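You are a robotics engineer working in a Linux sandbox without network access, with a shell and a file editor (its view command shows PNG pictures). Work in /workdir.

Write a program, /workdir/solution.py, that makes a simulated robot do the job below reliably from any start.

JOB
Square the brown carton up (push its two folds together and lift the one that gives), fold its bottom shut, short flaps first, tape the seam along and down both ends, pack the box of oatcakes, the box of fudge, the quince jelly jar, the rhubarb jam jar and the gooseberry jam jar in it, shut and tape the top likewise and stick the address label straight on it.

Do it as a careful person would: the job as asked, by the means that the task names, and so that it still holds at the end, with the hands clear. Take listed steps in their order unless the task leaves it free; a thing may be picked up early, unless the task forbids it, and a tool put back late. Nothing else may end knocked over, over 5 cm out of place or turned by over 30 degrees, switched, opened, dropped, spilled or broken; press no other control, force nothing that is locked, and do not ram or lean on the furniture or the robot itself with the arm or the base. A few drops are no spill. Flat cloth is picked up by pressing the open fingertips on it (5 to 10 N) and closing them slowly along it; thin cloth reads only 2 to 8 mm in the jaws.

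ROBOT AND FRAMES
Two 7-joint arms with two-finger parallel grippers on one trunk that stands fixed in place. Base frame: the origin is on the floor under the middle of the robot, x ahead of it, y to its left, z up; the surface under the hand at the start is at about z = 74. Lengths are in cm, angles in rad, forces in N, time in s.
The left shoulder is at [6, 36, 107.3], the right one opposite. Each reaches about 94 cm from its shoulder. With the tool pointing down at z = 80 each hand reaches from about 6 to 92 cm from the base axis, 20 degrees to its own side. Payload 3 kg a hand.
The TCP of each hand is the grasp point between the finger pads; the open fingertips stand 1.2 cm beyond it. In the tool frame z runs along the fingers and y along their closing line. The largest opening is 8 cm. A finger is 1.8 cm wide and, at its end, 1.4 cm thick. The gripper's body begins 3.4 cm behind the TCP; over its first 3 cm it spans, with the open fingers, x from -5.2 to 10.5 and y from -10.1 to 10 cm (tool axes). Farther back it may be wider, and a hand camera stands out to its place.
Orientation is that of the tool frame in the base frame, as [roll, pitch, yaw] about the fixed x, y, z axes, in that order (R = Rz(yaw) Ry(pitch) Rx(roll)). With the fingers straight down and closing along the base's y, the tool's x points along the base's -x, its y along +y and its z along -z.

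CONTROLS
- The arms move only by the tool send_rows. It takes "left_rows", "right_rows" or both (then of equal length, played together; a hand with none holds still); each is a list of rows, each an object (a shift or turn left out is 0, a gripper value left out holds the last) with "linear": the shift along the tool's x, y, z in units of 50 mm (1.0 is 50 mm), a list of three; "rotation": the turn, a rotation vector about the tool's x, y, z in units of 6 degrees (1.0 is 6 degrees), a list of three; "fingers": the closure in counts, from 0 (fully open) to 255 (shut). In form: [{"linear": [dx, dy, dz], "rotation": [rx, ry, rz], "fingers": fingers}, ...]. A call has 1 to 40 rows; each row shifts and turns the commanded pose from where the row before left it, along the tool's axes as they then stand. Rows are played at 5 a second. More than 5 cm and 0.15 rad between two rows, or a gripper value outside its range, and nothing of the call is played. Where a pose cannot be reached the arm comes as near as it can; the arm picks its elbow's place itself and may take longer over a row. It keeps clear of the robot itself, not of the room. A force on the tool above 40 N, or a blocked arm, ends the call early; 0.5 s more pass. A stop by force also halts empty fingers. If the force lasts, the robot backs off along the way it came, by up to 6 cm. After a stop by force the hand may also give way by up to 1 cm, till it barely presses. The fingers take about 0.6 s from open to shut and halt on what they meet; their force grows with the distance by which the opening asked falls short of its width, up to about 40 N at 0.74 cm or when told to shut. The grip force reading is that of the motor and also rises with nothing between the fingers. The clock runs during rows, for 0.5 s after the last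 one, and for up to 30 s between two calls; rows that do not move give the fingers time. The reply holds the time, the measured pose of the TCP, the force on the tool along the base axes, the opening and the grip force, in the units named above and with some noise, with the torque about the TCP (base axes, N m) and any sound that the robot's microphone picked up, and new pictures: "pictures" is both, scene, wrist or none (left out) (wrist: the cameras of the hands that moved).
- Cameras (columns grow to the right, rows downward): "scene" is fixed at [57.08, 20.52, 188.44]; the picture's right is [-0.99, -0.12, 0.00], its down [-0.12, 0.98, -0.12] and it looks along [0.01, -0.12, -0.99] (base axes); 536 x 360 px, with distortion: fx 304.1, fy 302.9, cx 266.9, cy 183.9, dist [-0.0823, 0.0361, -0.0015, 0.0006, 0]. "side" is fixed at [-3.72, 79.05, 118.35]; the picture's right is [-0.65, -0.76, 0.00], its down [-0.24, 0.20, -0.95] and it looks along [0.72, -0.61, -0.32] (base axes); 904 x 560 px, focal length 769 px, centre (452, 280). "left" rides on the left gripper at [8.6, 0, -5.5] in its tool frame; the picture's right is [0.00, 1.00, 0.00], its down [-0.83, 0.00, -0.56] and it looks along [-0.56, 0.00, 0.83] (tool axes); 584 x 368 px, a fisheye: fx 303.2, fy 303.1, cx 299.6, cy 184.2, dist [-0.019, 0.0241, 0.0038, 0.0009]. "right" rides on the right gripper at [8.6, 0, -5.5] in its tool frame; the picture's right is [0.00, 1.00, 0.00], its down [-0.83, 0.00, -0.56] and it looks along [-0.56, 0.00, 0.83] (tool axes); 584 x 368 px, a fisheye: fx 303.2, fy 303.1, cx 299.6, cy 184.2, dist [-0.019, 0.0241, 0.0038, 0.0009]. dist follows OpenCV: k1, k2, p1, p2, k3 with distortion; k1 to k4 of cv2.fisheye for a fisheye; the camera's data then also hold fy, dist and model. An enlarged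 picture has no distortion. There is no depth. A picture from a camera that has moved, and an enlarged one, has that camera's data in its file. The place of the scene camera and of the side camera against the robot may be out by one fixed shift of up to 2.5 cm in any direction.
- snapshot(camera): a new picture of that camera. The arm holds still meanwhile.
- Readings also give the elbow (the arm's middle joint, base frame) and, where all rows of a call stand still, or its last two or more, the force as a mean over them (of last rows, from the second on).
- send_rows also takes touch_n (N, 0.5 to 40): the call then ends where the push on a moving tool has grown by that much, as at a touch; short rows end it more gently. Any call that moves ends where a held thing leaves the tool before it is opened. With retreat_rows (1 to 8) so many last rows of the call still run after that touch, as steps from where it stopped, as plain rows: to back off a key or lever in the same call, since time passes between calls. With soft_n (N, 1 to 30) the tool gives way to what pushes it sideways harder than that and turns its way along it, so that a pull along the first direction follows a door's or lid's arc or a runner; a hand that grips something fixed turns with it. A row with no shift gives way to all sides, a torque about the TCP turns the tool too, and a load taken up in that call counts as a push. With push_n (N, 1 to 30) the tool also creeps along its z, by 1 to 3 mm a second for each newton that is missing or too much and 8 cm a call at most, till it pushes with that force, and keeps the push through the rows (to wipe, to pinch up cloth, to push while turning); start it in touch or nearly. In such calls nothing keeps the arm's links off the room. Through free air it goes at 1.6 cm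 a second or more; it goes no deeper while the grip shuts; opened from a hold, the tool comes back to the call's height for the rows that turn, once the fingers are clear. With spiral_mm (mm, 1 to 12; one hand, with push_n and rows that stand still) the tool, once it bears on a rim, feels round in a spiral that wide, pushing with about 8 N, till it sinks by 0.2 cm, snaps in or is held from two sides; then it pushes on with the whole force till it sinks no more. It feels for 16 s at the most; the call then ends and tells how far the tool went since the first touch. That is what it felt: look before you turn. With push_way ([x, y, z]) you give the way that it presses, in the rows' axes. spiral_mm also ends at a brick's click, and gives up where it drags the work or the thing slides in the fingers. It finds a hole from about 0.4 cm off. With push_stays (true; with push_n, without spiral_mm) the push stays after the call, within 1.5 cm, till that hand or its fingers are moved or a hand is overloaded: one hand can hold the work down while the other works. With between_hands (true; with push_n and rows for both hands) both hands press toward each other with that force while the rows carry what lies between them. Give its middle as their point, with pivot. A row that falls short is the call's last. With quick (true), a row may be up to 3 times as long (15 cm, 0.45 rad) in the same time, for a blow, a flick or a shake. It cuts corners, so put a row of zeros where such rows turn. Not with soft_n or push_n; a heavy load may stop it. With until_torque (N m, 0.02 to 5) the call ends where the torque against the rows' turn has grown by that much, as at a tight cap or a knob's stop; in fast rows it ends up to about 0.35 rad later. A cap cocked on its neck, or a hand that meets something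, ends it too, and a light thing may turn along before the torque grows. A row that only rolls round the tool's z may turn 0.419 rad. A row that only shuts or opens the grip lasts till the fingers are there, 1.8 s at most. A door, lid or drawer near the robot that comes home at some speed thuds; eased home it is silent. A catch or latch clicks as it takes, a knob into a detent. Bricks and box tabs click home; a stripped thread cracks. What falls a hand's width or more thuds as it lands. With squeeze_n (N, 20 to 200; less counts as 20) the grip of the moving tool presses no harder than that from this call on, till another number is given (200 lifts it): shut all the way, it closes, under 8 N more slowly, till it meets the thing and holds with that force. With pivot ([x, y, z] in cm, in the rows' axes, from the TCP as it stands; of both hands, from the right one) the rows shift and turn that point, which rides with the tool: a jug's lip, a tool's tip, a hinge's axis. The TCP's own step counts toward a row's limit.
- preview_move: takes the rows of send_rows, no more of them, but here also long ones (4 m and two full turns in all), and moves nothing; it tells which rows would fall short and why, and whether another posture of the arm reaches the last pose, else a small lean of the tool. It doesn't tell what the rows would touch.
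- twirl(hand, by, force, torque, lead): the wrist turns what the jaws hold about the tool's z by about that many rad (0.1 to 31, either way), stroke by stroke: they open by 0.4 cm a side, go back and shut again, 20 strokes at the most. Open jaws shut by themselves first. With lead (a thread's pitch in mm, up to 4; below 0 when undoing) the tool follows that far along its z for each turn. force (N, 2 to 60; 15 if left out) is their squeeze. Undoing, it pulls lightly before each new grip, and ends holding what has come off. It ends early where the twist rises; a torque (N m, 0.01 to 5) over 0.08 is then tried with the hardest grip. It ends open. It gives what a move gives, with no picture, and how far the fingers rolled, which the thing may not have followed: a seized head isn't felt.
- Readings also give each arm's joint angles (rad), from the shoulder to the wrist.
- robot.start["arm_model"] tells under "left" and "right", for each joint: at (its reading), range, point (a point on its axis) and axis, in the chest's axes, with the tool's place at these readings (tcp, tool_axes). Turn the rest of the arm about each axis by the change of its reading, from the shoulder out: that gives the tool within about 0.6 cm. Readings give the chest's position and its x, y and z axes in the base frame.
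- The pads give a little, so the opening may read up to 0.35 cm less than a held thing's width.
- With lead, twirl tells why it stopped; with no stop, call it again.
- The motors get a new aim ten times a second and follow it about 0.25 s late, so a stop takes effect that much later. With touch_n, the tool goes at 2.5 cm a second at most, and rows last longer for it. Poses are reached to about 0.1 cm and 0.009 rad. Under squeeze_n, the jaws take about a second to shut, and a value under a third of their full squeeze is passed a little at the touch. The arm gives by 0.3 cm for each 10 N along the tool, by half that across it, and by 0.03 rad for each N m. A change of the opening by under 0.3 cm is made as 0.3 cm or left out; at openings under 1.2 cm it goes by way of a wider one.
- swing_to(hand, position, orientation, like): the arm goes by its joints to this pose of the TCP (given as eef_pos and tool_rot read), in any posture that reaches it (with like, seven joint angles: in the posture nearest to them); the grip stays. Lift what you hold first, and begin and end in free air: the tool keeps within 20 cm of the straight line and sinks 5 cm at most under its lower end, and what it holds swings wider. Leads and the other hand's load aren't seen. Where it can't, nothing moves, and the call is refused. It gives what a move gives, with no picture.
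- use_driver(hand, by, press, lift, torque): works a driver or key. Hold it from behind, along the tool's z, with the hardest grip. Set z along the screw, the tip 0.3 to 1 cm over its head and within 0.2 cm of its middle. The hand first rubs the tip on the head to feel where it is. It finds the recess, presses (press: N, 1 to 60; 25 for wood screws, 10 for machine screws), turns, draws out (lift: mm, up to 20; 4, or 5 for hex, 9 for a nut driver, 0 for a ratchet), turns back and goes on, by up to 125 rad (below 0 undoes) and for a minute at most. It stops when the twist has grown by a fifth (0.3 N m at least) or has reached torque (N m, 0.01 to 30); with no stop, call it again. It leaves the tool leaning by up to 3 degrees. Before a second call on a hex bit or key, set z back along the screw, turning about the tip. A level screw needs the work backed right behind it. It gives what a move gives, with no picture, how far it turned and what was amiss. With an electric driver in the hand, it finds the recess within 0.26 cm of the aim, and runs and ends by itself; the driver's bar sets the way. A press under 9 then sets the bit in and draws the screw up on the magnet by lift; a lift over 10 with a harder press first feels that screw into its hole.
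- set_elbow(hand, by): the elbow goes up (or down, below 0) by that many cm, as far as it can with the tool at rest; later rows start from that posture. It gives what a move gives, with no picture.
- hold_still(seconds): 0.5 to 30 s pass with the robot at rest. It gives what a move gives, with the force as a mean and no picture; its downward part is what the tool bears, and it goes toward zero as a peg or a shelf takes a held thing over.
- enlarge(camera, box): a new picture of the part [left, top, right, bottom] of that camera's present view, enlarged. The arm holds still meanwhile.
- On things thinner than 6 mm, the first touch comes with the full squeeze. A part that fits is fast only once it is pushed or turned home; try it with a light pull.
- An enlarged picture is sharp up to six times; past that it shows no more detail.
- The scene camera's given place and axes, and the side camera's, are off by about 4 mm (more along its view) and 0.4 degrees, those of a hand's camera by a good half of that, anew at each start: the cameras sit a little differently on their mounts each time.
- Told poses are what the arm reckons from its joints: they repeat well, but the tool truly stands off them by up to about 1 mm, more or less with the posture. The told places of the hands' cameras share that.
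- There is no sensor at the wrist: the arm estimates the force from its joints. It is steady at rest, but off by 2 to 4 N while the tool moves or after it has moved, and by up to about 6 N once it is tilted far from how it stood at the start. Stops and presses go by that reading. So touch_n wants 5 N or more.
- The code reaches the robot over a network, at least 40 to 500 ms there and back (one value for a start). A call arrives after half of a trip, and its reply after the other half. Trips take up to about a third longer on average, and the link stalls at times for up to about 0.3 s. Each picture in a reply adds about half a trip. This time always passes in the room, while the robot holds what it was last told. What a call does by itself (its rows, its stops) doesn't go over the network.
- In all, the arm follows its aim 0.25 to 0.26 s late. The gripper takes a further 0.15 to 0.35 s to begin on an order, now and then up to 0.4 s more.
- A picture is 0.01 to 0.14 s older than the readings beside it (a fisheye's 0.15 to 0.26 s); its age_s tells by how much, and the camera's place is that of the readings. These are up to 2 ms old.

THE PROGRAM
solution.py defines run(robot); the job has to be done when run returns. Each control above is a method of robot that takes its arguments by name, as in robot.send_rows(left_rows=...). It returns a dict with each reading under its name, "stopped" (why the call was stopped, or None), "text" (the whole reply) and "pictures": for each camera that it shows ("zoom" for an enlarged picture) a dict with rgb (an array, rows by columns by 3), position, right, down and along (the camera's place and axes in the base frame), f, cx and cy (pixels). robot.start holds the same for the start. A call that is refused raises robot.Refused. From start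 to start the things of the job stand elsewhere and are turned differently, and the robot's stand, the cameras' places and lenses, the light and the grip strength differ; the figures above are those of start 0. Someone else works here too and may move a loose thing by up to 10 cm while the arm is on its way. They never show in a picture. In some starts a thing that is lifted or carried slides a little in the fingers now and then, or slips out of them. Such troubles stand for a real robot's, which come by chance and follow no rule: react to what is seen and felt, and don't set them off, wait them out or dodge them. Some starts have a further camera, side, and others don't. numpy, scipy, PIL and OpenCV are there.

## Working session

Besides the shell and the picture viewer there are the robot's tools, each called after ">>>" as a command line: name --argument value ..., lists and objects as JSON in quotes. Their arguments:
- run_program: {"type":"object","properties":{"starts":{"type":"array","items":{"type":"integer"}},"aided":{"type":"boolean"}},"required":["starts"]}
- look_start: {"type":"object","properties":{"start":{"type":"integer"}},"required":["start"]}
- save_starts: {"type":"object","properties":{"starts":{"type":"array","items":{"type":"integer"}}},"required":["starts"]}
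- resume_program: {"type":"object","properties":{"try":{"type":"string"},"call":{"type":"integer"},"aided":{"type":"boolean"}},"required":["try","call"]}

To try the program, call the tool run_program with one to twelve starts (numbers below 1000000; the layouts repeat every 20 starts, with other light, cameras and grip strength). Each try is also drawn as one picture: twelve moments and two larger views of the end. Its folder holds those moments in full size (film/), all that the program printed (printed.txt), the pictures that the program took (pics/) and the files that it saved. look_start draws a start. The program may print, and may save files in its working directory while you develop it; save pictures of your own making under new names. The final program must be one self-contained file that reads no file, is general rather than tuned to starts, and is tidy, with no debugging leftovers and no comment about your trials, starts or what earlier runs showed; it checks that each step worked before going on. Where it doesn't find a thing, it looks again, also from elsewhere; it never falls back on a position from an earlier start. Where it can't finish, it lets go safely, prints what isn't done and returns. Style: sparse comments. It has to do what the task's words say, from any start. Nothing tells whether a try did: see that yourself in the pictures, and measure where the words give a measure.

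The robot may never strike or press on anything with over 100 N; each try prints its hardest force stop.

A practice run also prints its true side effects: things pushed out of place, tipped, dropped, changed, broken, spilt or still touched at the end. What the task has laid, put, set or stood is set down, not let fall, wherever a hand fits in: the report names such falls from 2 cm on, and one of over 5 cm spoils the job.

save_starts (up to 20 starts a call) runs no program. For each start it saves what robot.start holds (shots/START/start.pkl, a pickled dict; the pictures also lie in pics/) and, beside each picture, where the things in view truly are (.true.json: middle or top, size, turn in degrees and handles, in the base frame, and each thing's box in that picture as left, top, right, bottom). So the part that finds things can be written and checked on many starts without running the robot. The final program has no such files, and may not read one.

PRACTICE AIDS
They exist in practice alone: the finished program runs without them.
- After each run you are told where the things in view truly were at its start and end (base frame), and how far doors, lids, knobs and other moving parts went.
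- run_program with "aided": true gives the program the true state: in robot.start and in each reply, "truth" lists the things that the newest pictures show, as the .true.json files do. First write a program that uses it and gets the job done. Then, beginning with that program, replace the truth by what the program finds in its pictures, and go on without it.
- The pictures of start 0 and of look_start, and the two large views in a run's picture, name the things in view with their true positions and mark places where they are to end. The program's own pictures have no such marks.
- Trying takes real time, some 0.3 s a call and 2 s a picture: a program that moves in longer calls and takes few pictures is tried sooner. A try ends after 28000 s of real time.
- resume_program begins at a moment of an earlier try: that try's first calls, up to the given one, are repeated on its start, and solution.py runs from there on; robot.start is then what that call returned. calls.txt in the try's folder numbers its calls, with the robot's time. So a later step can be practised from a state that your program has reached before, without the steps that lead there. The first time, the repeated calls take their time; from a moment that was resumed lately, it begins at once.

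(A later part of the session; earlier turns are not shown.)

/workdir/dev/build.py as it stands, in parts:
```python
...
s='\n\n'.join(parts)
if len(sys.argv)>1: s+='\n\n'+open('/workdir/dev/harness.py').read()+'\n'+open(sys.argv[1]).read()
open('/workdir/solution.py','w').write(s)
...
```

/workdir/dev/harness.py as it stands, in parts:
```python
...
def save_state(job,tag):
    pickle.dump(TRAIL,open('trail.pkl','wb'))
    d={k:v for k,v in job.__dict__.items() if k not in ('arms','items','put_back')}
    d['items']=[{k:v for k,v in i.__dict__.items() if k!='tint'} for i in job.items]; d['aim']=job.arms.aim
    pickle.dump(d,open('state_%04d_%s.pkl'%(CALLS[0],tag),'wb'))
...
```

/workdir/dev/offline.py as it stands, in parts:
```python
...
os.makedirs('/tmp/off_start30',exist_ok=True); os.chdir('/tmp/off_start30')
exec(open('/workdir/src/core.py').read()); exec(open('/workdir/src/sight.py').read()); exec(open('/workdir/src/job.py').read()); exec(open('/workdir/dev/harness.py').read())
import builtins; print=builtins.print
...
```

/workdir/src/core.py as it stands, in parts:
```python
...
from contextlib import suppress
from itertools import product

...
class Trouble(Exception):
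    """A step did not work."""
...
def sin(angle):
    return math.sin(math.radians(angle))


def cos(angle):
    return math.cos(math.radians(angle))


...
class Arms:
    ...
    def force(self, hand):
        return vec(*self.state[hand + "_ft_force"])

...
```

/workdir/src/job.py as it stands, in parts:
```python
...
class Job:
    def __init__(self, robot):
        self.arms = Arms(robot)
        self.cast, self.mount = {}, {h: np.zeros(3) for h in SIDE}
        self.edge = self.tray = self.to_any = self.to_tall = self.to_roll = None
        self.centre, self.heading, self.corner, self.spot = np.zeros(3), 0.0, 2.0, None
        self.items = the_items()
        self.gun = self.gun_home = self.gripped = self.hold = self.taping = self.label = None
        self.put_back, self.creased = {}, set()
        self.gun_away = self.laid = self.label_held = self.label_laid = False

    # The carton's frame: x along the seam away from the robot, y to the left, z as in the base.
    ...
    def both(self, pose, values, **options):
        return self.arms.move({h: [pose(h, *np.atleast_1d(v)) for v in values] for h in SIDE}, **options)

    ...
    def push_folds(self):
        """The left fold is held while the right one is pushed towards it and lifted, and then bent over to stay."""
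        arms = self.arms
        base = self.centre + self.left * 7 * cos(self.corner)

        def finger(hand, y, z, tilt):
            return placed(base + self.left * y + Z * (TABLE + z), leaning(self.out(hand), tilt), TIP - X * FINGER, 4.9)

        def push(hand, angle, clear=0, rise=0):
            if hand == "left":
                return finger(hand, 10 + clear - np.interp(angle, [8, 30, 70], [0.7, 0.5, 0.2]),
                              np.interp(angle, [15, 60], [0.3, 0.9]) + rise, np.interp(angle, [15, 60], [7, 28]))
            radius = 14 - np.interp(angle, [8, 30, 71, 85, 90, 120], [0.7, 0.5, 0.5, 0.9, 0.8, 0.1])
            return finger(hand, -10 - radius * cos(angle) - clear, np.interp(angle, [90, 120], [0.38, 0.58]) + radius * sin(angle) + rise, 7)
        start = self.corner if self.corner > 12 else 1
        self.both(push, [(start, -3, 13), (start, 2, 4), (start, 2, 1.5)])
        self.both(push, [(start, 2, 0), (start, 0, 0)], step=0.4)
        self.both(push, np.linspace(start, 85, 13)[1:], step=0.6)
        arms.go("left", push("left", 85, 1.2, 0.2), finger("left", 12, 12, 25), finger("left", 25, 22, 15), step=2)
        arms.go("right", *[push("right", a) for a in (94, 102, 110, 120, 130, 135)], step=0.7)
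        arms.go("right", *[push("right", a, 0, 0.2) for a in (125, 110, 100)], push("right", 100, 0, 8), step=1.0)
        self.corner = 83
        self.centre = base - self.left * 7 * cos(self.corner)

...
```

>>> run_program --starts '[120,132,130]' --aided true

```text
start 120: the program ran to its end; ended at 237 s after 134 calls; force stops 0; side effects: none; picture: runs/086_start120/film.png
truly, at the start (base frame, cm): brown carton middle [63.1, 11.4, 74.2], turned -83.0 degrees; box of oatcakes middle [69.7, 50.8, 77.4], turned -41.0 degrees; brown carton inside top [58.9, 10.9, 81.3], turned -83.0 degrees; box of fudge middle [69.3, 39.6, 77.1], turned -41.0 degrees; quince jelly jar middle [55.1, 37.6, 77.5], turned -41.0 degrees; rhubarb jam jar middle [62.6, 32.5, 77.5], turned -41.0 degrees; gooseberry jam jar middle [61.0, 44.4, 77.5], turned -41.0 degrees; address label middle [59.2, -40.1, 81.5], turned -104.0 degrees; brown carton back bottom flap middle [56.6, -3.5, 75.1], turned to 0.0 degrees (shut 90.0, open 0.0); brown carton right bottom flap middle [57.4, -6.5, 74.4], turned to -0.0 degrees (shut 90.0, open 0.0); brown carton front bottom flap middle [54.8, 10.3, 74.2], turned to 0.0 degrees (shut 90.0, open 0.0); preserves tray middle [64.7, 41.9, 74.5], turned -41.0 degrees; brown carton left bottom flap middle [54.8, 13.4, 74.8], turned to 0.0 degrees (shut 90.0, open 0.0); brown carton back wall middle [64.9, -2.4, 75.1], turned to 178.0 degrees (shut 90.0, open 0.0); brown carton right wall middle [65.3, -5.5, 74.4], turned to 2.0 degrees (shut 90.0, open 0.0); brown carton left wall middle [62.7, 14.4, 74.8], turned to 2.0 degrees (shut 90.0, open 0.0)
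truly, at the end (base frame, cm): box of oatcakes middle [69.7, 50.8, 77.4], turned -41.0 degrees; brown carton inside top [55.0, 8.4, 81.3], turned -114.0 degrees; box of fudge middle [69.3, 39.6, 77.1], turned -41.0 degrees; quince jelly jar middle [55.1, 37.6, 77.5], turned -41.0 degrees; rhubarb jam jar middle [62.6, 32.5, 77.5], turned -41.0 degrees; gooseberry jam jar middle [61.0, 44.4, 77.5], turned -41.0 degrees; address label middle [59.2, -40.1, 81.5], turned -104.0 degrees; brown carton left wall middle [60.1, 9.5, 75.1], turned to 4.5 degrees (shut 90.0, open 0.0); brown carton right wall middle [52.0, -8.9, 74.7], turned to 4.5 degrees (shut 90.0, open 0.0); brown carton left bottom flap middle [52.7, 12.7, 75.1], turned to 0.4 degrees (shut 90.0, open 0.0); brown carton back wall middle [53.3, -6.0, 75.7], turned to 175.5 degrees (shut 90.0, open 0.0); brown carton left top flap middle [67.4, 6.3, 75.1], turned to 0.0 degrees (shut 90.0, open 0.0); brown carton right bottom flap middle [44.7, -5.6, 74.7], turned to -0.0 degrees (shut 90.0, open 0.0); brown carton right top flap middle [59.4, -12.0, 74.7], turned to 0.0 degrees (shut 90.0, open 0.0); brown carton back bottom flap middle [45.6, -2.7, 75.6], turned to 0.5 degrees (shut 90.0, open 0.0); brown carton back top flap middle [60.9, -9.4, 75.7], turned to 0.0 degrees (shut 90.0, open 0.0)
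truly, parts that move: brown carton back bottom flap turns from 90 (shut) to 0 (open) degrees: 0 at the start, 0 to 0.5 on the way, 0.5 at the end; brown carton right bottom flap turns from 90 (shut) to 0 (open) degrees: -0 at the start, -0.1 to -0 on the way, -0 at the end; brown carton front bottom flap turns from 90 (shut) to 0 (open) degrees: 0 at the start, 0 to 0.1 on the way, 0.1 at the end; brown carton left bottom flap turns from 90 (shut) to 0 (open) degrees: 0 at the start, 0 to 0.4 on the way, 0.4 at the end; brown carton back wall turns from 90 (shut) to 0 (open) degrees: 178 at the start, 161.7 to 178 on the way, 175.5 at the end; brown carton right wall turns from 90 (shut) to 0 (open) degrees: 2 at the start, 2 to 18.3 on the way, 4.5 at the end; brown carton left wall turns from 90 (shut) to 0 (open) degrees: 2 at the start, 2 to 18.3 on the way, 4.5 at the end; brown carton left top flap turns from 90 (shut) to 0 (open) degrees: 0 at the start, 0 to 0 on the way, 0 at the end

start 132: the program ran to its end; ended at 215 s after 136 calls; force stops 1, the hardest at 40 N; side effects: none; picture: runs/086_start132/film.png
truly, at the start (base frame, cm): brown carton middle [46.3, 13.9, 74.2], turned -74.0 degrees; box of oatcakes middle [61.1, 41.3, 77.4], turned -119.0 degrees; brown carton inside top [42.2, 12.7, 81.3], turned -74.0 degrees; box of fudge middle [50.0, 39.6, 77.1], turned -119.0 degrees; quince jelly jar middle [45.3, 53.1, 77.5], turned -119.0 degrees; rhubarb jam jar middle [41.8, 44.8, 77.5], turned -119.0 degrees; gooseberry jam jar middle [53.2, 48.7, 77.5], turned -119.0 degrees; address label middle [51.2, -42.0, 81.5], turned -73.0 degrees; brown carton back wall middle [50.2, 0.5, 75.1], turned to 178.0 degrees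 (shut 90.0, open 0.0); brown carton back bottom flap middle [42.1, -1.9, 75.1], turned to 0.0 degrees (shut 90.0, open 0.0); brown carton right wall middle [51.0, -2.4, 74.4], turned to 2.0 degrees (shut 90.0, open 0.0); brown carton back top flap middle [58.2, 2.8, 75.1], turned to 0.0 degrees (shut 90.0, open 0.0); brown carton right bottom flap middle [43.3, -4.6, 74.4], turned to -0.0 degrees (shut 90.0, open 0.0); brown carton right top flap middle [58.7, -0.2, 74.4], turned to -0.0 degrees (shut 90.0, open 0.0); brown carton left wall middle [45.4, 16.8, 74.8], turned to 2.0 degrees (shut 90.0, open 0.0); brown carton front bottom flap middle [38.2, 11.6, 74.2], turned to 0.0 degrees (shut 90.0, open 0.0)
truly, at the end (base frame, cm): box of oatcakes middle [61.1, 41.3, 77.4], turned -119.0 degrees; brown carton inside top [39.0, 13.7, 81.3], turned -84.0 degrees; box of fudge middle [50.0, 39.6, 77.1], turned -119.0 degrees; quince jelly jar middle [45.3, 53.1, 77.5], turned -119.0 degrees; rhubarb jam jar middle [41.8, 44.8, 77.5], turned -119.0 degrees; gooseberry jam jar middle [53.2, 48.7, 77.5], turned -119.0 degrees; address label middle [51.2, -42.0, 81.5], turned -73.0 degrees; brown carton left wall middle [42.9, 17.1, 75.1], turned to 4.3 degrees (shut 90.0, open 0.0); brown carton right wall middle [44.8, -2.8, 74.7], turned to 4.3 degrees (shut 90.0, open 0.0); brown carton left bottom flap middle [34.9, 16.4, 75.1], turned to 0.2 degrees (shut 90.0, open 0.0); brown carton back wall middle [44.5, 0.2, 75.6], turned to 175.7 degrees (shut 90.0, open 0.0); brown carton left top flap middle [50.8, 17.9, 75.1], turned to 0.1 degrees (shut 90.0, open 0.0); brown carton right bottom flap middle [36.9, -3.6, 74.7], turned to -0.1 degrees (shut 90.0, open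 0.0); brown carton right top flap middle [52.8, -2.0, 74.7], turned to -0.0 degrees (shut 90.0, open 0.0); brown carton back bottom flap middle [36.2, -0.6, 75.6], turned to 0.5 degrees (shut 90.0, open 0.0); brown carton back top flap middle [52.9, 1.0, 75.6], turned to 0.1 degrees (shut 90.0, open 0.0)
truly, parts that move: brown carton back wall turns from 90 (shut) to 0 (open) degrees: 178 at the start, 158.1 to 178 on the way, 175.7 at the end; brown carton back bottom flap turns from 90 (shut) to 0 (open) degrees: 0 at the start, 0 to 0.5 on the way, 0.5 at the end; brown carton right wall turns from 90 (shut) to 0 (open) degrees: 2 at the start, 2 to 21.9 on the way, 4.3 at the end; brown carton back top flap turns from 90 (shut) to 0 (open) degrees: 0 at the start, 0 to 0.1 on the way, 0.1 at the end; brown carton right bottom flap turns from 90 (shut) to 0 (open) degrees: -0 at the start, -0.1 to -0 on the way, -0.1 at the end; brown carton right top flap turns from 90 (shut) to 0 (open) degrees: -0 at the start, -0 to -0 on the way, -0 at the end; brown carton left wall turns from 90 (shut) to 0 (open) degrees: 2 at the start, 2 to 21.9 on the way, 4.3 at the end; brown carton front bottom flap turns from 90 (shut) to 0 (open) degrees: 0 at the start, 0 to 0.2 on the way, 0.2 at the end

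start 130: the program ran to its end; ended at 210 s after 134 calls; force stops 1, the hardest at 40 N; side effects: none; picture: runs/086_start130/film.png
truly, at the start (base frame, cm): brown carton middle [50.5, -1.3, 74.2], turned -94.0 degrees; box of oatcakes middle [65.4, 41.2, 77.4], turned -73.0 degrees; brown carton inside top [46.3, -1.0, 81.3], turned -94.0 degrees; box of fudge middle [59.1, 31.9, 77.1], turned -73.0 degrees; quince jelly jar middle [46.0, 37.8, 77.5], turned -73.0 degrees; rhubarb jam jar middle [49.7, 29.5, 77.5], turned -73.0 degrees; gooseberry jam jar middle [54.6, 40.5, 77.5], turned -73.0 degrees; address label middle [55.2, -48.4, 81.5], turned -92.0 degrees; brown carton back wall middle [49.5, -15.2, 75.1], turned to 178.0 degrees (shut 90.0, open 0.0); brown carton back top flap middle [57.8, -15.8, 75.1], turned to 0.0 degrees (shut 90.0, open 0.0); brown carton back bottom flap middle [41.1, -14.6, 75.1], turned to 0.0 degrees (shut 90.0, open 0.0); brown carton right bottom flap middle [41.3, -17.7, 74.4], turned to -0.0 degrees (shut 90.0, open 0.0); brown carton left wall middle [50.7, 1.7, 74.8], turned to 2.0 degrees (shut 90.0, open 0.0); brown carton front top flap middle [58.8, -1.9, 74.2], turned to 0.0 degrees (shut 90.0, open 0.0); brown carton front bottom flap middle [42.1, -0.7, 74.2], turned to 0.0 degrees (shut 90.0, open 0.0); preserves tray middle [56.4, 36.4, 74.5], turned -73.0 degrees
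truly, at the end (base frame, cm): brown carton middle [47.2, -0.1, 74.2], turned -96.0 degrees; box of oatcakes middle [65.4, 41.2, 77.4], turned -73.0 degrees; brown carton inside top [43.0, 0.4, 81.3], turned -96.0 degrees; box of fudge middle [59.1, 31.9, 77.1], turned -73.0 degrees; quince jelly jar middle [46.0, 37.8, 77.5], turned -73.0 degrees; rhubarb jam jar middle [49.7, 29.5, 77.5], turned -73.0 degrees; gooseberry jam jar middle [54.6, 40.5, 77.5], turned -73.0 degrees; address label middle [55.2, -48.4, 81.5], turned -92.0 degrees; brown carton left wall middle [47.5, 2.9, 74.8], turned to 2.0 degrees (shut 90.0, open 0.0); brown carton right wall middle [45.3, -17.0, 74.4], turned to 2.0 degrees (shut 90.0, open 0.0); brown carton left bottom flap middle [39.6, 3.8, 74.8], turned to 0.3 degrees (shut 90.0, open 0.0); brown carton left top flap middle [55.4, 2.0, 74.8], turned to 0.0 degrees (shut 90.0, open 0.0); brown carton back wall middle [45.6, -14.0, 75.1], turned to 178.0 degrees (shut 90.0, open 0.0); brown carton right bottom flap middle [37.3, -16.1, 74.4], turned to -0.1 degrees (shut 90.0, open 0.0); brown carton right top flap middle [53.2, -17.8, 74.4], turned to -0.0 degrees (shut 90.0, open 0.0); brown carton back bottom flap middle [37.3, -13.0, 75.0], turned to 0.1 degrees (shut 90.0, open 0.0)
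truly, parts that move: brown carton back wall turns from 90 (shut) to 0 (open) degrees: 178 at the start, 163.4 to 178 on the way, 178 at the end; brown carton back top flap turns from 90 (shut) to 0 (open) degrees: 0 at the start, 0 to 0.1 on the way, 0.1 at the end; brown carton back bottom flap turns from 90 (shut) to 0 (open) degrees: 0 at the start, 0 to 0.1 on the way, 0.1 at the end; brown carton right bottom flap turns from 90 (shut) to 0 (open) degrees: -0 at the start, -0.1 to -0 on the way, -0.1 at the end; brown carton left wall turns from 90 (shut) to 0 (open) degrees: 2 at the start, 2 to 16.6 on the way, 2 at the end; brown carton front top flap turns from 90 (shut) to 0 (open) degrees: 0 at the start, 0 to 0.1 on the way, 0.1 at the end; brown carton front bottom flap turns from 90 (shut) to 0 (open) degrees: 0 at the start, 0 to 0.1 on the way, 0.1 at the end; brown carton left bottom flap turns from 90 (shut) to 0 (open) degrees: 0 at the start, 0 to 0.3 on the way, 0.3 at the end
```

```bash
cd /workdir; for s in 120 132 130; do echo == $s; grep -E "PROBE|SEE|RETRY" runs/086_start$s/log.txt | sed -e 's/cpu.*lw=/ lw=/' | cut -c1-230; done
```

```text
== 120
SEE [63.92  4.38  7.22] -> [63.74  4.51  7.67] 0 [3.] [691 0.000 0.01]  lw=2 rb=-0 rt=-0 rw=2
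SEE [ 54.74   1.51 -30.  ] -> [ 56.21   1.1  -22.72] 0 [2.] [616 0.000 0.06]  lw=2 rb=-0 rw=2
PROBE 0.00 0.00 | L 12/  0 R 15/  5 lw=2 | L 13/ -1 R 14/  3 lw=8 | L 13/ -1 R 15/  4 lw=15 | end L -0/ -0 R -0/  2 lw=2
SEE [ 56.21   1.1  -22.72] -> [ 56.09   1.07 -22.73] 0 [3.] [642 0.000 0.05]  lw=2 rb=-0 rt=-0 rw=2
PROBE -0.30 0.00 | L 14/ -0 R 14/  4 lw=2 | L 15/ -1 R 15/  3 lw=2 | L 17/ -2 R 18/  4 lw=2 | L 18/ -3 R 20/  5 lw=4 | end L -0/  0 R  2/  2 lw=3
SEE [ 56.09   1.07 -22.73] -> [ 56.09   0.99 -23.15] 0 [4.] [623 0.000 0.06]  lw=3 rb=-0 rt=-0 rw=3
PROBE -0.20 0.00 | L 14/  0 R 16/  3 lw=3 | L 15/  0 R 14/  3 lw=9 | L 14/ -0 R 14/  4 lw=16 | end L -1/  0 R -0/  1 lw=3
SEE [ 56.09   0.99 -23.15] -> [ 56.11   0.93 -23.09] 0 [4.] [635 0.000 0.06]  lw=3 rb=-0 rt=0 rw=3
PROBE -0.10 0.00 | L 13/  1 R 14/  2 lw=3 | L 13/  1 R 14/  2 lw=10 | L 12/  0 R 13/  3 lw=17 | end L -1/  0 R  0/  1 lw=3
SEE [ 56.11   0.93 -23.09] -> [ 56.07   0.92 -23.18] 0 [4.] [616 0.000 0.06]  lw=3 rb=-0 rt=0 rw=3
PROBE 0.10 0.00 | L 13/  0 R 16/  4 lw=4 | L 14/ -0 R 13/  4 lw=11 | L 13/ -1 R 14/  4 lw=18 | end L -0/ -0 R -1/  2 lw=4
SEE [ 56.07   0.92 -23.18] -> [ 56.03   0.83 -23.28] 0 [5.] [608 0.000 0.07]  lw=4 rb=-0 rt=0 rw=4
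PROBE 0.20 0.00 | L 13/  1 R 14/  4 lw=4 | L 13/  0 R 14/  3 lw=11 | L 12/  0 R 14/  5 lw=18 | end L -1/  1 R  0/  4 lw=5
SEE [ 56.03   0.83 -23.28] -> [ 56.04   0.71 -23.51] 0 [6.] [618 0.000 0.07]  lw=5 rb=-0 rt=0 rw=5
PROBE 0.30 0.00 | L 14/  1 R 17/  4 lw=4 | L 15/  0 R 17/  6 lw=11 | L 14/ -0 R 16/  7 lw=18 | end L -0/  1 R -1/  2 lw=5
SEE [ 56.04   0.71 -23.51] -> [ 55.93   0.67 -23.25] 0 [5.] [601 0.000 0.07]  lw=5 rb=-0 rt=0 rw=5
PROBE -0.40 0.00 | L 13/  0 R 15/  3 lw=4 | L 13/ -0 R 14/  4 lw=12 | L 12/ -0 R 14/  5 lw=18 | end L  0/ -0 R -1/  2 lw=5
SEE [ 55.93   0.67 -23.25] -> [ 55.88   0.42 -23.5 ] 0 [5.] [598 0.000 0.07]  lw=5 rb=-0 rt=0 rw=5
PROBE 0.00 0.00 | L 14/  0 R 16/  4 lw=4 | L 14/ -1 R 15/  2 lw=11 | L 12/  0 R 12/  5 lw=18 | end L -1/ -1 R  0/  2 lw=4
== 132
SEE [48.35  6.82 16.32] -> [48.15  7.03 16.21] 0 [1.] [583 0.000 0.04]  lw=2 rb=-0 rt=-0 rw=2
SEE [43.15  8.03  0.  ] -> [43.86  8.    3.02] 0 [2.] [519 0.000 0.11]  lw=2 rb=-0 rt=-0 rw=2
PROBE 0.00 0.00 | L 12/ -2 R 15/  3 lw=2 | L 13/ -3 R 16/  2 lw=9 | L 12/ -2 R 14/  2 lw=15 | end L -0/ -3 R  0/  1 lw=2
SEE [43.86  8.    3.02] -> [43.82  7.99  3.55] 0 [1.] [527 0.000 0.11]  lw=2 rb=-0 rt=-0 rw=2
PROBE -0.3 trouble stopped in row 3 (left hand): the force on the tool passed its limit at 40 N (the readings are from 
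RETRY Trouble('stopped in row 3 (left hand): the force on the tool passed its limit at 40 N (the readings are from after the stop); the  [('trial', 1990), ('probe', 1975), ('both', 765)] [527 0.000 0.11]
SEE [43.82  7.99  3.55] -> [43.74  8.02  3.96] 0 [1.] [533 0.000 0.12]  lw=2 rb=-0 rt=-0 rw=2
PROBE -0.20 0.00 | L 16/ -0 R 16/  1 lw=2 | L 17/  1 R 19/  3 lw=8 | L 17/  0 R 17/  3 lw=14 | L 15/ 10 R 13/  2 lw=22 | end L -2/ -2 R  0/  1 lw=2
SEE [43.74  8.02  3.96] -> [43.78  7.95  4.4 ] 0 [1.] [530 0.000 0.11]  lw=2 rb=-0 rw=2
PROBE -0.10 0.00 | L 16/  1 R 19/  1 lw=2 | L 18/  4 R 20/  4 lw=8 | L 16/  1 R 21/  4 lw=16 | end L  0/  1 R -1/  1 lw=2
SEE [43.78  7.95  4.4 ] -> [43.71  7.69  4.6 ] 0 [1.] [485 0.000 0.12]  lw=2 rb=-0 rt=-0 rw=2
PROBE 0.10 0.00 | L 14/ -1 R 15/  2 lw=2 | L 14/ -1 R 15/  3 lw=9 | L 13/ -1 R 14/  4 lw=16 | end L -0/ -1 R  1/  0 lw=2
SEE [43.71  7.69  4.6 ] -> [43.75  7.52  5.18] 0 [1.] [524 0.000 0.11]  lw=2 rb=-0 rw=2
PROBE 0.20 0.00 | L 17/  1 R 19/  2 lw=2 | L 17/  1 R 18/  2 lw=10 | L 17/  1 R 16/  4 lw=16 | end L -3/ -2 R -1/  1 lw=3
SEE [43.75  7.52  5.18] -> [43.7   7.34  5.09] 0 [1.] [533 0.000 0.11]  lw=3 rb=-0 rt=-0 rw=3
PROBE 0.30 0.00 | L 16/ -1 R 17/  1 lw=3 | L 16/ -2 R 17/  3 lw=10 | L 14/ -3 R 14/  2 lw=16 | end L -2/ -1 R -0/  2 lw=3
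SEE [43.7   7.34  5.09] -> [43.72  7.37  5.37] 0 [2.] [528 0.000 0.12]  lw=3 rb=-0 rt=-0 rw=3
PROBE -0.40 0.00 | L 19/  2 R 19/  1 lw=3 | L 18/  2 R 18/  3 lw=10 | L 15/  2 R 16/  2 lw=17 | end L -1/ -2 R -0/  0 lw=3
SEE [43.72  7.37  5.37] -> [43.75  7.16  5.7 ] 0 [3.] [541 0.000 0.10]  lw=3 rb=-0 rt=-0 rw=3
PROBE 0.00 0.00 | L 18/  3 R 20/  0 lw=4 | L 18/  1 R 21/  2 lw=10 | L 17/  0 R 20/  4 lw=18 | end L -1/ -2 R -1/  1 lw=4
== 130
SEE [50.11 -7.93 -4.33] -> [49.8  -8.25 -4.33] 0 [3.] [629 0.000 0.06]  lw=2 rb=-0 rt=-0
SEE [45.8  -7.25 -5.  ] -> [46.22 -7.41 -4.91] 0 [2.] [591 0.000 0.11]  lw=2 rb=-0
PROBE 0.00 0.00 | L 16/  1 R 16/  1 lw=2 | L 18/  1 R 15/  1 lw=9 | L 15/  1 R 15/  1 lw=15 | end L  1/ -1 R -1/ -1 lw=2
SEE [46.22 -7.41 -4.91] -> [46.23 -7.28 -5.24] 0 [2.] [590 0.000 0.12]  lw=2 rb=-0
PROBE -0.3 trouble stopped in row 3 (right hand): the force on the tool passed its limit at 40 N (the readings are from
RETRY Trouble('stopped in row 3 (right hand): the force on the tool passed its limit at 40 N (the readings are from after the stop); the [('trial', 1990), ('probe', 1975), ('both', 765)] [590 0.000 0.12]
SEE [46.23 -7.28 -5.24] -> [46.3  -7.46 -5.2 ] 0 [2.] [569 0.000 0.10]  lw=2 rb=-0
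PROBE -0.20 0.00 | L 20/  1 R 19/  0 lw=2 | L 21/  2 R 21/  1 lw=8 | L 20/  2 R 20/  2 lw=15 | end L -0/ -1 R -0/  1 lw=2
SEE [46.3  -7.46 -5.2 ] -> [46.39 -7.33 -5.17] 0 [2.] [614 0.000 0.10]  lw=2 rb=-0 rw=2
PROBE -0.10 0.00 | L 19/  4 R 20/  2 lw=2 | L 20/  4 R 21/  1 lw=9 | L 20/  5 R 19/  3 lw=15 | end L  1/ -2 R  0/ -1 lw=2
SEE [46.39 -7.33 -5.17] -> [46.37 -7.31 -5.5 ] 0 [2.] [590 0.000 0.11]  lw=2 rb=-0
PROBE 0.10 0.00 | L 18/  2 R 17/  0 lw=2 | L 18/  1 R 16/  1 lw=9 | L 15/  2 R 15/  0 lw=16 | end L -0/ -1 R -1/ -0 lw=2
SEE [46.37 -7.31 -5.5 ] -> [46.37 -7.22 -5.79] 0 [2.] [593 0.000 0.11]  lw=2 rb=-0
PROBE 0.20 0.00 | L 18/  2 R 18/  1 lw=3 | L 18/  3 R 16/  0 lw=9 | L 17/  2 R 16/  2 lw=16 | end L -0/ -2 R -1/  0 lw=2
SEE [46.37 -7.22 -5.79] -> [46.27 -7.18 -6.07] 0 [3.] [580 0.000 0.11]  lw=2 rb=-0
PROBE 0.30 0.00 | L 20/  2 R 19/  1 lw=3 | L 21/  1 R 17/  0 lw=10 | L 21/  1 R 18/  3 lw=17 | end L -1/ -2 R -0/ -1 lw=3
SEE [46.27 -7.18 -6.07] -> [46.32 -7.2  -6.25] 0 [4.] [564 0.000 0.12]  lw=3 rb=-0 rt=-0
PROBE -0.40 0.00 | L 16/  2 R 15/  0 lw=3 | L 17/  2 R 15/  1 lw=9 | L 15/  0 R 14/  0 lw=16 | end L -0/ -2 R  0/ -0 lw=3
SEE [46.32 -7.2  -6.25] -> [46.26 -7.09 -6.28] 0 [2.] [569 0.000 0.11]  lw=3 rb=-0
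PROBE 0.00 0.00 | L 20/  2 R 20/  1 lw=2 | L 21/  2 R 19/  1 lw=9 | L 20/  2 R 18/  3 lw=15 | end L  0/ -1 R  0/ -1 lw=2
```

```bash
cd /workdir; cp -r src backup/src_084; python3 - <<'EOF'
import re
p='src/job.py'; s=open(p).read()
s=s.replace('''        """The left fold is held while the right one is pushed towards it and lifted, and then bent over to stay."""
        arms = self.arms
''','''        """The left fold is held while the right one is pushed towards it and lifted, and then bent over to stay."""
        arms, flat, lift = self.arms, self.corner < 12, next(self.notch_offsets)
''')
s=s.replace('''            return finger(hand, -10 - radius * cos(angle) - clear, np.interp(angle, [90, 120], [0.38, 0.58]) + radius * sin(angle) + rise, 7)
        start = self.corner if self.corner > 12 else 1
        self.both(push, [(start, -3, 13), (start, 2, 4), (start, 2, 1.5)])
        self.both(push, [(start, 2, 0), (start, 0, 0)], step=0.4)
        self.both(push, np.linspace(start, 85, 13)[1:], step=0.6)
''','''            notch = np.interp(angle, [15, 45, 90, 120], [0.38 + lift, 0.38, 0.38, 0.58]) + radius * sin(angle)
            return finger(hand, -10 - radius * cos(angle) - clear, notch + rise, 7)
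        start = 2 if flat else self.corner
        self.both(push, [(start, -3, 13)])
        if self.both(push, [(start, 2, 4), (start, 2, 1.5)], touch_n=14):
            raise Trouble("there is no room beside the folds")
        self.both(push, [(start, 2, 0), (start, 0, 0)], step=0.4)
        for angles in np.array_split(np.linspace(start, 85, 13)[1:], 4):
            if flat and (arms.force("left") - arms.force("right")) @ self.left < 8:
                raise Trouble("a fold was missed")
            self.both(push, angles, step=0.6)
''')
s=s.replace('''        self.put_back, self.creased = {}, set()
''','''        self.put_back, self.creased = {}, set()
        self.notch_offsets = cycle((0.05, 0.2, -0.1))
''')
open(p,'w').write(s)
p='src/core.py'; s=open(p).read()
s=s.replace('from itertools import product','from itertools import cycle, product')
open(p,'w').write(s)
p='dev/harness.py'; s=open(p).read()
s=s.replace("('arms','items','put_back')","('arms','items','put_back','notch_offsets')")
open(p,'w').write(s)
EOF
python3 dev/build.py dev/whole.py; python3 dev/smoke.py 3 2>/dev/null | tail -5; sed -n 381,700p src/job.py
```

```text
=== STEP 7 shutting and taping the top call 268 t=503
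=== STEP 8 sticking the label on call 347 t=678
=== END call 386 t=757
            elif not self.carry_to_spot(BOTTOM_UP):
                return
        raise Trouble("the carton does not stay on end")

    # Flaps. An angle is 0 when the flap stands in line with its wall and 90 when it is shut.

    @staticmethod
    def flap_axes(out, angle):
        """Directions from the hinge to the free edge, and out of the flap's outer face."""
        return Z * cos(angle) - out * sin(angle), out * cos(angle) + Z * sin(angle)

    def edge_press(self, hinge, out, angle, tilt, depth, axes=None, opening=4.2):
        """The rubber ends of the fingers bear on the free edge, which keeps the light carton from sliding."""
        up, face = self.flap_axes(out, angle)
        axes = leaning(out, tilt) if axes is None else axes
        half = FINGER if opening else 1.4
        lateral = out * cos(tilt) - Z * sin(tilt)
        if angle + tilt <= 90:
            return placed(hinge + up * (7 - depth) + face * 0.35 - lateral * 0.17, axes, TIP, opening)
        return placed(hinge + up * (7.17 - depth - half) + face * 0.35 - lateral * half, axes, TIP, opening)

    def face_push(self, hinge, out, angle, tilt):
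        up, face = self.flap_axes(out, angle)
        return placed(hinge + up * 5.6 + face * (0.35 + FINGER * abs(cos(angle + tilt))), leaning(out, tilt), TIP, 4.2)

    def crease_short_flap(self, level, end, start):
        """Bend it well past shut, so that it springs back only halfway."""
        arms = self.arms
        axes = leaning(self.left)

        def press(angle, depth):
            return self.edge_press(self.at(10 * end, 2, level - 0.35), self.along * end, angle, 0, depth, axes, SHUT)
        angles = [start] + [a for a in (4, 8, 14, 20, 28, 36, 45, 55, 65, 78, 90, 98, 106) if a > start]
        arms.go("left", press(start, -4), press(start, -1))
        arms.go("left", *[press(a, np.interp(a, [20, 60], [0.35, 0.1])) for a in angles], step=0.6)
        arms.go("left", *[press(a, 0) for a in (95, 80, 65, 50, 35)], (self.at(5 * end, 2, level + 12), axes, None), step=1.5)
        self.creased.add((level, end))

    def fold_long_flaps(self, level, start):
        """The left hand keeps the short flaps down until the right flap lies on them; the right hand keeps that one down."""
        arms = self.arms
        axes = leaning(self.left)

        def fold(hand, angles):
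            hinge, out = self.at(-0.5 - 4.5 * SIDE[hand], 7 * SIDE[hand], level), self.out(hand)
            if abs(start[hand]) > 20:
                return [self.face_push(hinge, out, a, np.interp(a, [-60, 20], [35, 45])) for a in angles]
            return [self.edge_press(hinge, out, a, np.interp(a, [0, 37], [23, 45]), 0.45) for a in angles]

        def begin(hand, last):
            out = self.out(hand)
            if abs(start[hand]) > 20:
                first = fold(hand, [min(max(start[hand] - 15, -85), last)])[0]
                arms.go(hand, (first[0] + out * 4 + Z * 10, *first[1:]), (first[0] + out * 3.5, *first[1:]))
                arms.go(hand, *fold(hand, np.linspace(min(max(start[hand] - 15, -85), last), last, 14)), step=1.0)
            else:
                angles = np.linspace(start[hand] * (abs(start[hand]) > 7), last, 9)
                first = fold(hand, angles)[0]
                arms.go(hand, (first[0] + Z * 5, *first[1:]), (first[0] + Z * 1.4, *first[1:]))
                arms.go(hand, *fold(hand, angles), step=0.6)

        def pin(x, y, height, heading, tilt=45, roll=0):
            return self.pin(self.at(x, y, level + 0.35 + height), heading, tilt, 4.2, roll)

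        if max(start.values()) < 25:
            arms.go("left", (self.at(0, 3.7, level + 12), axes, OPEN), (self.at(0, 3.7, level + 7), axes, OPEN))
            arms.go("left", (self.at(0, 3.7, level + 1.1), axes, OPEN), step=1.5)
            begin("right", 41)
            arms.go("left", (self.at(0, 3.9, level + 5), axes, OPEN), (self.at(0, 4.2, level + 9.5), axes, OPEN),
                    (self.at(0, 10, level + 13), axes, 4.2), step=2)
        else:
            begin("right", 41)
        arms.go("right", *fold("right", [48, 55, 65, 75, 85]), pin(4, -1.3, -0.1, -90), step=0.8)
        begin("left", 52)
        arms.go("right", pin(4, -1.4, 0.3, -90), pin(4, -2.9, 0.2, -90), pin(4, -2.9, -0.4, -90), step=0.5)
        # The near finger crosses the seam in the air.
        arms.go("left", *fold("left", [65, 75, 82]), pin(-5, 1.7, 0.5, 90), pin(-5, 1.9, 0.8, 90, 20, 10), pin(-4.8, 0.5, 0.8, 130, 15, 10), step=0.8)
        self.hold_seam(level)
        arms.go("right", pin(4, -4, 2, -90), pin(4, -12, 12, -90), step=2)

    def hold_seam(self, level):
        """The left hand on the seam's near end, one finger on each long flap."""
        def pin(height):
            return self.pin(self.at(-4.8, 0.5, level + 0.35 + height), 130, 15, 4.2)
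        self.arms.go("left", pin(0.3), pin(-0.3), step=0.4, turn=0.09)
        self.arms.go("left", pin(-0.7), step=0.2)

    def pin(self, point, heading, tilt, opening, roll=0):
        """The lower edges of the slanted fingertips at `point`."""
        return placed(point, leaning(way(self.heading + heading), tilt) @ rot(X, roll), TIP + X * FINGER, opening)

    def shut(self, level):
        """Ends with the left hand holding the flaps down."""
        open_ = -72 if level == UPRIGHT else 0
        forms = [(0, open_), (55, open_), (55, open_, 55, 45), (55, 45), (90, 90)]
        moves = 0
        for _ in range(8):
            self.ready(*SIDE)
            far, left, near, right = self.see_flaps(level, *forms)
            if moves < 2 and not self.in_place(1):
                moves += 1
                if min(left, right) > 25:
                    self.realign(level)
                    continue
                if level == BOTTOM_UP and abs(right) < 12 and self.carry_to_spot(level):
                    continue
            self.aside("right")
            upright = [(end, angle) for end, angle in ((-1, near), (1, far)) if angle < 20 or (level, end) not in self.creased]
            if max(left, right) > 25 or not upright:
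                break
            # Creasing may turn the empty carton, so it is looked at again before the second flap.
            for end, angle in upright[:1 if level == BOTTOM_UP else 2]:
                self.crease_short_flap(level, end, angle * (angle < -8))
        else:
            raise Trouble("the short flaps do not stay bent")
        if min(left, right) > 72:
            self.arms.go("left", *[self.pin(self.at(-4.8, 0.5, level + z), 130, 15, 4.2) for z in (12, 2)])
            self.hold_seam(level)
        else:
            self.fold_long_flaps(level, {"left": left, "right": right})
        self.check_shut(level)

    def check_shut(self, level):
        self.ready("right", side=20, height=110)
        self.see_flaps(level, (90, 90), hands=["right"])
        if not self.in_place(1.6):
            raise Trouble("the carton has slid away")

    # Tape.

    @staticmethod
    def gun_grip(pose, height=0.0, opening=None):
        return posed(GUN_GRIP, *pose, TABLE + height), leaning(-way(pose[2])), opening

    def gun_axes(self, lean):
        """Nose down, the handle leaning towards the robot."""
        return rot(self.left, -lean) @ np.column_stack([-Z, self.along, -self.left])

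    def holding(self, roller, axes, hold=None):
        """The hand's pose for a pose of the gun; the hold is the hand's pose on the gun."""
        point, hand = hold or self.hold
        return placed(roller, axes @ hand, hand.T @ (GUN_ROLLER - point))

    def gun_arc(self, pose, first, last):
        """The hand's way from the lying gun to the hanging one. A weak grip lets it sag, so its nose starts on the table."""
        flat = rot(Z, pose[2])
        turn, twist = rotvec(self.gun_axes(10) @ flat.T), rotvec(last[1] @ first[1].T)
        poses = []
        for share in np.linspace(0, 1, 17):
            axes, part = turned(turn * share) @ flat, min(share * 3, 1)
            height = np.interp(share, [0.5, 1], [0.2, 4]) - ((GUN_NOSE - GUN_ROLLER) @ axes[2]).min()
            roller = posed(GUN_ROLLER * (1, 1, 0) + vec(-6.5 - np.clip(pose[0] - 65, 0, 6), 6, 0) * share, *pose, TABLE + height)
            poses.append(self.holding(roller, axes, (first[0] + (last[0] - first[0]) * part, turned(twist * part) @ first[1])))
        return poses

    def see_hold(self):
        """Compare the handle in the fingers with how it sat when it was gripped. False if it has slid too far to work with."""
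        end, pivot = handle_in_grip(*self.look("right", fingers=True))
        hand = leaning(-X, pivot - self.gripped[1])
        slide = leaning(-X) @ self.gripped[0] - hand @ end
        self.hold = GUN_GRIP + slide * (np.linalg.norm(slide) > 0.25), hand
        return -16 < pivot - self.gripped[1] < 5 and np.linalg.norm(slide) < 1.3

    def take_gun(self):
        arms = self.arms
        self.gun_away = True
        for offset in ((3, 0, 0), (8, 5, 0), (-2, -4, 20)):
            arms.swing("right", self.gun_grip(self.gun + offset, 28))
            found = find_gun(self.look("right"), within(self.gun, 20))
            if not found:
                continue
            self.gun = found.values
            if self.gripped is None:
                self.gun_home = self.gun
            arms.go("right", self.gun_grip(self.gun, 5, 4.8))
            if not arms.go("right", self.gun_grip(self.gun, 0, 4.8), step=1.0, touch_n=10) and 1.8 < arms.grip("right", SHUT) < 2.6:
                self.gripped = handle_in_grip(*self.look("right", fingers=True))
                self.hold = GUN_GRIP, leaning(-X, -6)
                self.put_back["right"] = self.return_gun
                arms.go("right", *self.gun_arc(self.gun, (GUN_GRIP, leaning(-X)), self.hold))
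                return
            arms.grip("right", 4.8)
            arms.go("right", arms.shifted("right", Z * 26, OPEN))
        raise Trouble("the tape gun could not be taken")

    def return_gun(self):
        arms = self.arms
        self.see_hold()
        arc = self.gun_arc(self.gun_home, (self.hold[0], leaning(-X)), self.hold)[::-1]
        above = vec(*arc[0][0][:2], max(arms.aim["right"][0][2], arc[0][0][2]))
        arms.go("right", (above, *arc[0][1:]), *arc[:-1])
        arms.go("right", arc[-1], step=0.3, touch_n=6)
        self.release("right", 4.8)
        arms.go("right", arms.shifted("right", Z * 26, OPEN))
        self.gun, self.gun_away = self.gun_home, False

    def skyline(self, level):
        """How high things stand on the map. The leaflet leans back from its front edge."""
        feeder = footprint(posed(FEEDER, *self.label), 0.5)
        goods = (self.to_tall < 0.7) & (MAP[..., 1] > self.spot[1])
        leaflet = (self.to_any < 0.7) & (MAP[..., 0] > self.edge + 30) & (distances(feeder) > 3) & ~within(self.gun_home, 14)
        leaflet = np.minimum(np.cumsum(np.maximum.accumulate(leaflet, 0), 0), 27)
        carton = footprint(posed(block((-10.4, -7.4, 0), (10.4, 7.4, 0)), *self.centre[:2], self.heading), 0.5)
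        return TABLE + np.max([7.6 * (feeder | goods), leaflet, (level + 5 - TABLE) * carton], 0)

    def clear_axes(self, points, choices, skyline, least=0.2):
        """Of the choices (cost, tool axes), the cheapest that is clear of everything and within reach at the points, or None."""
        chain = self.arms.chains["right"]

        def reached(axes):
            return np.linalg.norm(chain.wrist(points[0], axes)) < REACH and np.linalg.norm(chain.wrist(points[0] - axes[:, 2] * 9, axes)[:2]) > 26
        choices = [(cost, axes, headroom(points, axes, skyline)) for cost, axes in choices if reached(axes)]
        choices = sorted(((cost - min(gap, 0), axes) for cost, axes, gap in choices if gap > least), key=lambda c: c[0])[:20]
        strains = [chain.posture(points[0], axes)[0] for _, axes in choices]
        return min(((cost + s, axes) for (cost, axes), s in zip(choices, strains) if s < 3), key=lambda c: c[0], default=(0, None))[1]

    def drag_gun(self, origin, gun, skyline):
        """Press on the roll and slide the gun to where the hand has room around its handle. On edge, it is tipped over."""
        arms = self.arms
        roll, end, body = origin + gun[:, 2] * 2.9, origin + gun @ HANDLE_END, origin + GUN_BODY @ gun.T
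        free = skyline < TABLE + 1
        room = distances(~free) - distances(free)
        shifts = np.array([(x, y, 0) for x in range(-26, 16, 2) for y in range(-24, 25, 2)], float)
        if abs(gun[2, 2]) < 0.5:
            shifts = shifts[(np.abs(shifts @ gun[:, 2]) > 7) & (np.linalg.norm(shifts, axis=1) < 11)]
        hand = end + posed(rectangle(-4, 4, -10, 10), 0, 0, heading_of(gun))
        gaps = [lookup(room, shifts[:, None] + hand).min(1), lookup(room, shifts[:, None] + body).min(1), roll[0] + shifts[:, 0] - self.edge - 7]
        gaps += [lookup(room, shifts[:, None] * t + body).min(1) + 2 for t in (0.3, 0.6)]
        shift = shifts[np.argmax(-np.exp(-np.array(gaps) / 2).sum(0) - 0.015 * np.linalg.norm(shifts, axis=1))]
        top = roll + Z * min(2.9 / max(abs(gun[2, 2]), 0.1), 5.4) + TIP
        choices = [((abs(tilt) + abs(lean)) / 20, leaning(way(heading), tilt) @ rot(X, lean))
                   for heading, tilt, lean in product(range(90, 361, 30), (0, 12, -12, 24, -24, 36), (0, 15, -15))]
        axes = self.clear_axes([top + shift * t for t in (0, 0.5, 1)], choices, skyline, -5)
        if axes is None:
            raise Trouble("the tape gun lies where the hand cannot get at it")
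        arms.swing("right", (vec(*top[:2], 106), axes))
        arms.go("right", (top + Z * 3, axes, SHUT))
        arms.go("right", (top - Z * 2, axes, SHUT), step=0.3, touch_n=7)
        arms.go("right", arms.shifted("right", -Z * 0.25), step=0.2)
        arms.go("right", arms.shifted("right", shift), step=0.5, touch_n=20)
        arms.go("right", arms.shifted("right", Z * 22))

    def rehang_gun(self, origin, gun, skyline):
        """Lifted by its end, the gun swings nose down between the pads and can be laid down any way round."""
        arms = self.arms
        flat, nose = abs(gun[2, 2]) > 0.7, way(heading_of(gun))
        closing = gun[:, 1 if flat else 2]
        point = np.maximum(origin + gun @ HANDLE_END, (0, -99, TABLE + 1.8))
        choices = [(abs(pitch) / 60 + (abs(twist) + abs(roll)) / 20,
                    frame(sign * closing, -Z)[:, [1, 2, 0]] @ rot(Y, pitch) @ rot(Z, twist) @ rot(X, roll))
                   for sign, pitch, twist, roll in product((1, -1), range(-30, 31, 15), (0, -12, 12), (0, -12, 12))]
        axes = self.clear_axes([point], choices, skyline)
        if axes is None:
            return self.drag_gun(origin, gun, skyline)
        back = point - axes[:, 2] * 9
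        arms.swing("right", (vec(*back[:2], 106), axes))
        arms.go("right", (back + Z * 4, axes, 6.5), (back, axes, 6.5))
        arms.go("right", (point, axes, 6.5), step=1.0, touch_n=8)
        if not 1.7 < arms.grip("right", SHUT, squeeze_n=20) < 4.2:
            arms.go("right", arms.shifted("right", 0, 6.5), (back, axes, 6.5), squeeze_n=200)
            raise Trouble("the tape gun's handle was missed")
        self.put_back["right"] = lambda: self.lower_and_release("right")
        down = leaning(nose * np.sign(axes[:, 0] @ nose))
        slant = rot(np.cross(nose, Z), 26) @ down
        top = vec(*(point + nose * 22)[:2], TABLE + 32)
        twist = rotvec(slant @ axes.T)
        arms.go("right", *[(point + (top - point) * (1 - cos(a), 1 - cos(a), sin(a)), turned(twist * a / 90) @ axes, None)
                           for a in range(6, 91, 6)], (top, down, None), step=2)

        ahead, left = way(self.gun_home[2]), way(self.gun_home[2] + 90)
        rest = posed(HANDLE_END + Y, *self.gun_home, TABLE)
        start, end = 235 + wrap(heading_of(down) - 235), self.gun_home[2] + (180 if down[:, 1] @ closing > 0 else 360)
        over = vec(*(rest + ahead * 18)[:2], top[2])
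        corner = vec(top[0], over[1], top[2])
        path = np.r_[np.linspace(top, corner, 10), np.linspace(corner, over, 10)]
        path[:, 2] += min((lookup(cv2.dilate(skyline, np.ones((21, 21))), path) - TABLE).max(), 6.5)
        arms.go("right", *[(p, leaning(way(h)), None) for p, h in zip(path, np.linspace(start, end, len(path)))], step=2.5)

        def lay(angle, pitch):
            reach = 29 * (1 - sin(angle)) - np.interp(angle, [35, 75], [8, 0])
            height = (29 + np.interp(angle, [10, 60], [0.8, 0])) * cos(angle) + 3 * sin(angle) + np.interp(angle, [60, 90], [0, 1.4])
            return vec(*(rest + ahead * reach)[:2], TABLE + height), rot(left, -pitch) @ leaning(way(end)), None
        last = 90 if flat else 72
        arms.go("right", (lay(8, 0)[0] + Z * 2, *lay(8, 28)[1:]), *[lay(a, np.interp(a, [25, 70], [28, 0])) for a in np.linspace(8, last, 14)], step=1.5)
        if not flat:
            arms.go("right", (vec(*(rest - left * 2.5)[:2], TABLE + 8.5), rot(ahead, 58) @ leaning(way(end)), None))
        self.release("right", OPEN)
        arms.go("right", arms.shifted("right", -arms.aim["right"][1][:, 2] * 5), arms.shifted("right", Z * 24), squeeze_n=200)

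    def locate_gun(self, level):
        arms = self.arms
        self.ready(*SIDE)
        with suppress(Trouble):
            self.see_flaps(level, (90, 90), (55, 45))
        self.aside("left", 34)
        for x, y, tilt in ((19, -24, -15), (26, -8, -15), (10, -34, -15), (30, -38, 15)):
            arms.swing("right", (vec(self.edge + x, y, 118), leaning(-X, tilt)))
            arms.grip("right", OPEN, squeeze_n=200)
            views = self.look("right")
            found = find_fallen_gun(views, (MAP[..., 0] > self.edge) & (MAP[..., 1] < self.centre[1] + 12))
            if not found:
                continue
            middle = vec(*found.values[:2], 106) - way(found.values[2]) * 4
            for heading in (180, 270):
                arms.swing("right", (np.minimum(middle + way(heading) * 8, (82, 99, 106)), leaning(way(heading))))
                views += self.look("right")
            found = find_fallen_gun(views, within(middle, 14))
            if found:
                return fallen_gun(*found.values)
        raise Trouble("the tape gun was not found")

    def fetch_gun(self, level):
        """Bring the gun back to its place from wherever it has fallen."""
        for _ in range(6):
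            origin, gun = self.locate_gun(level)
            pose, skyline = vec(*origin[:2], heading_of(gun)), self.skyline(level)
            grip, axes, _ = self.gun_grip(pose + Y * 0.6)
            if gun[2, 2] > 0.96 and np.abs((pose - self.gun_home) * (1, 1, 0.25)).max() < 4 and headroom([grip], axes, skyline) > 0:
                self.gun, self.gun_away = pose, False
                return
```

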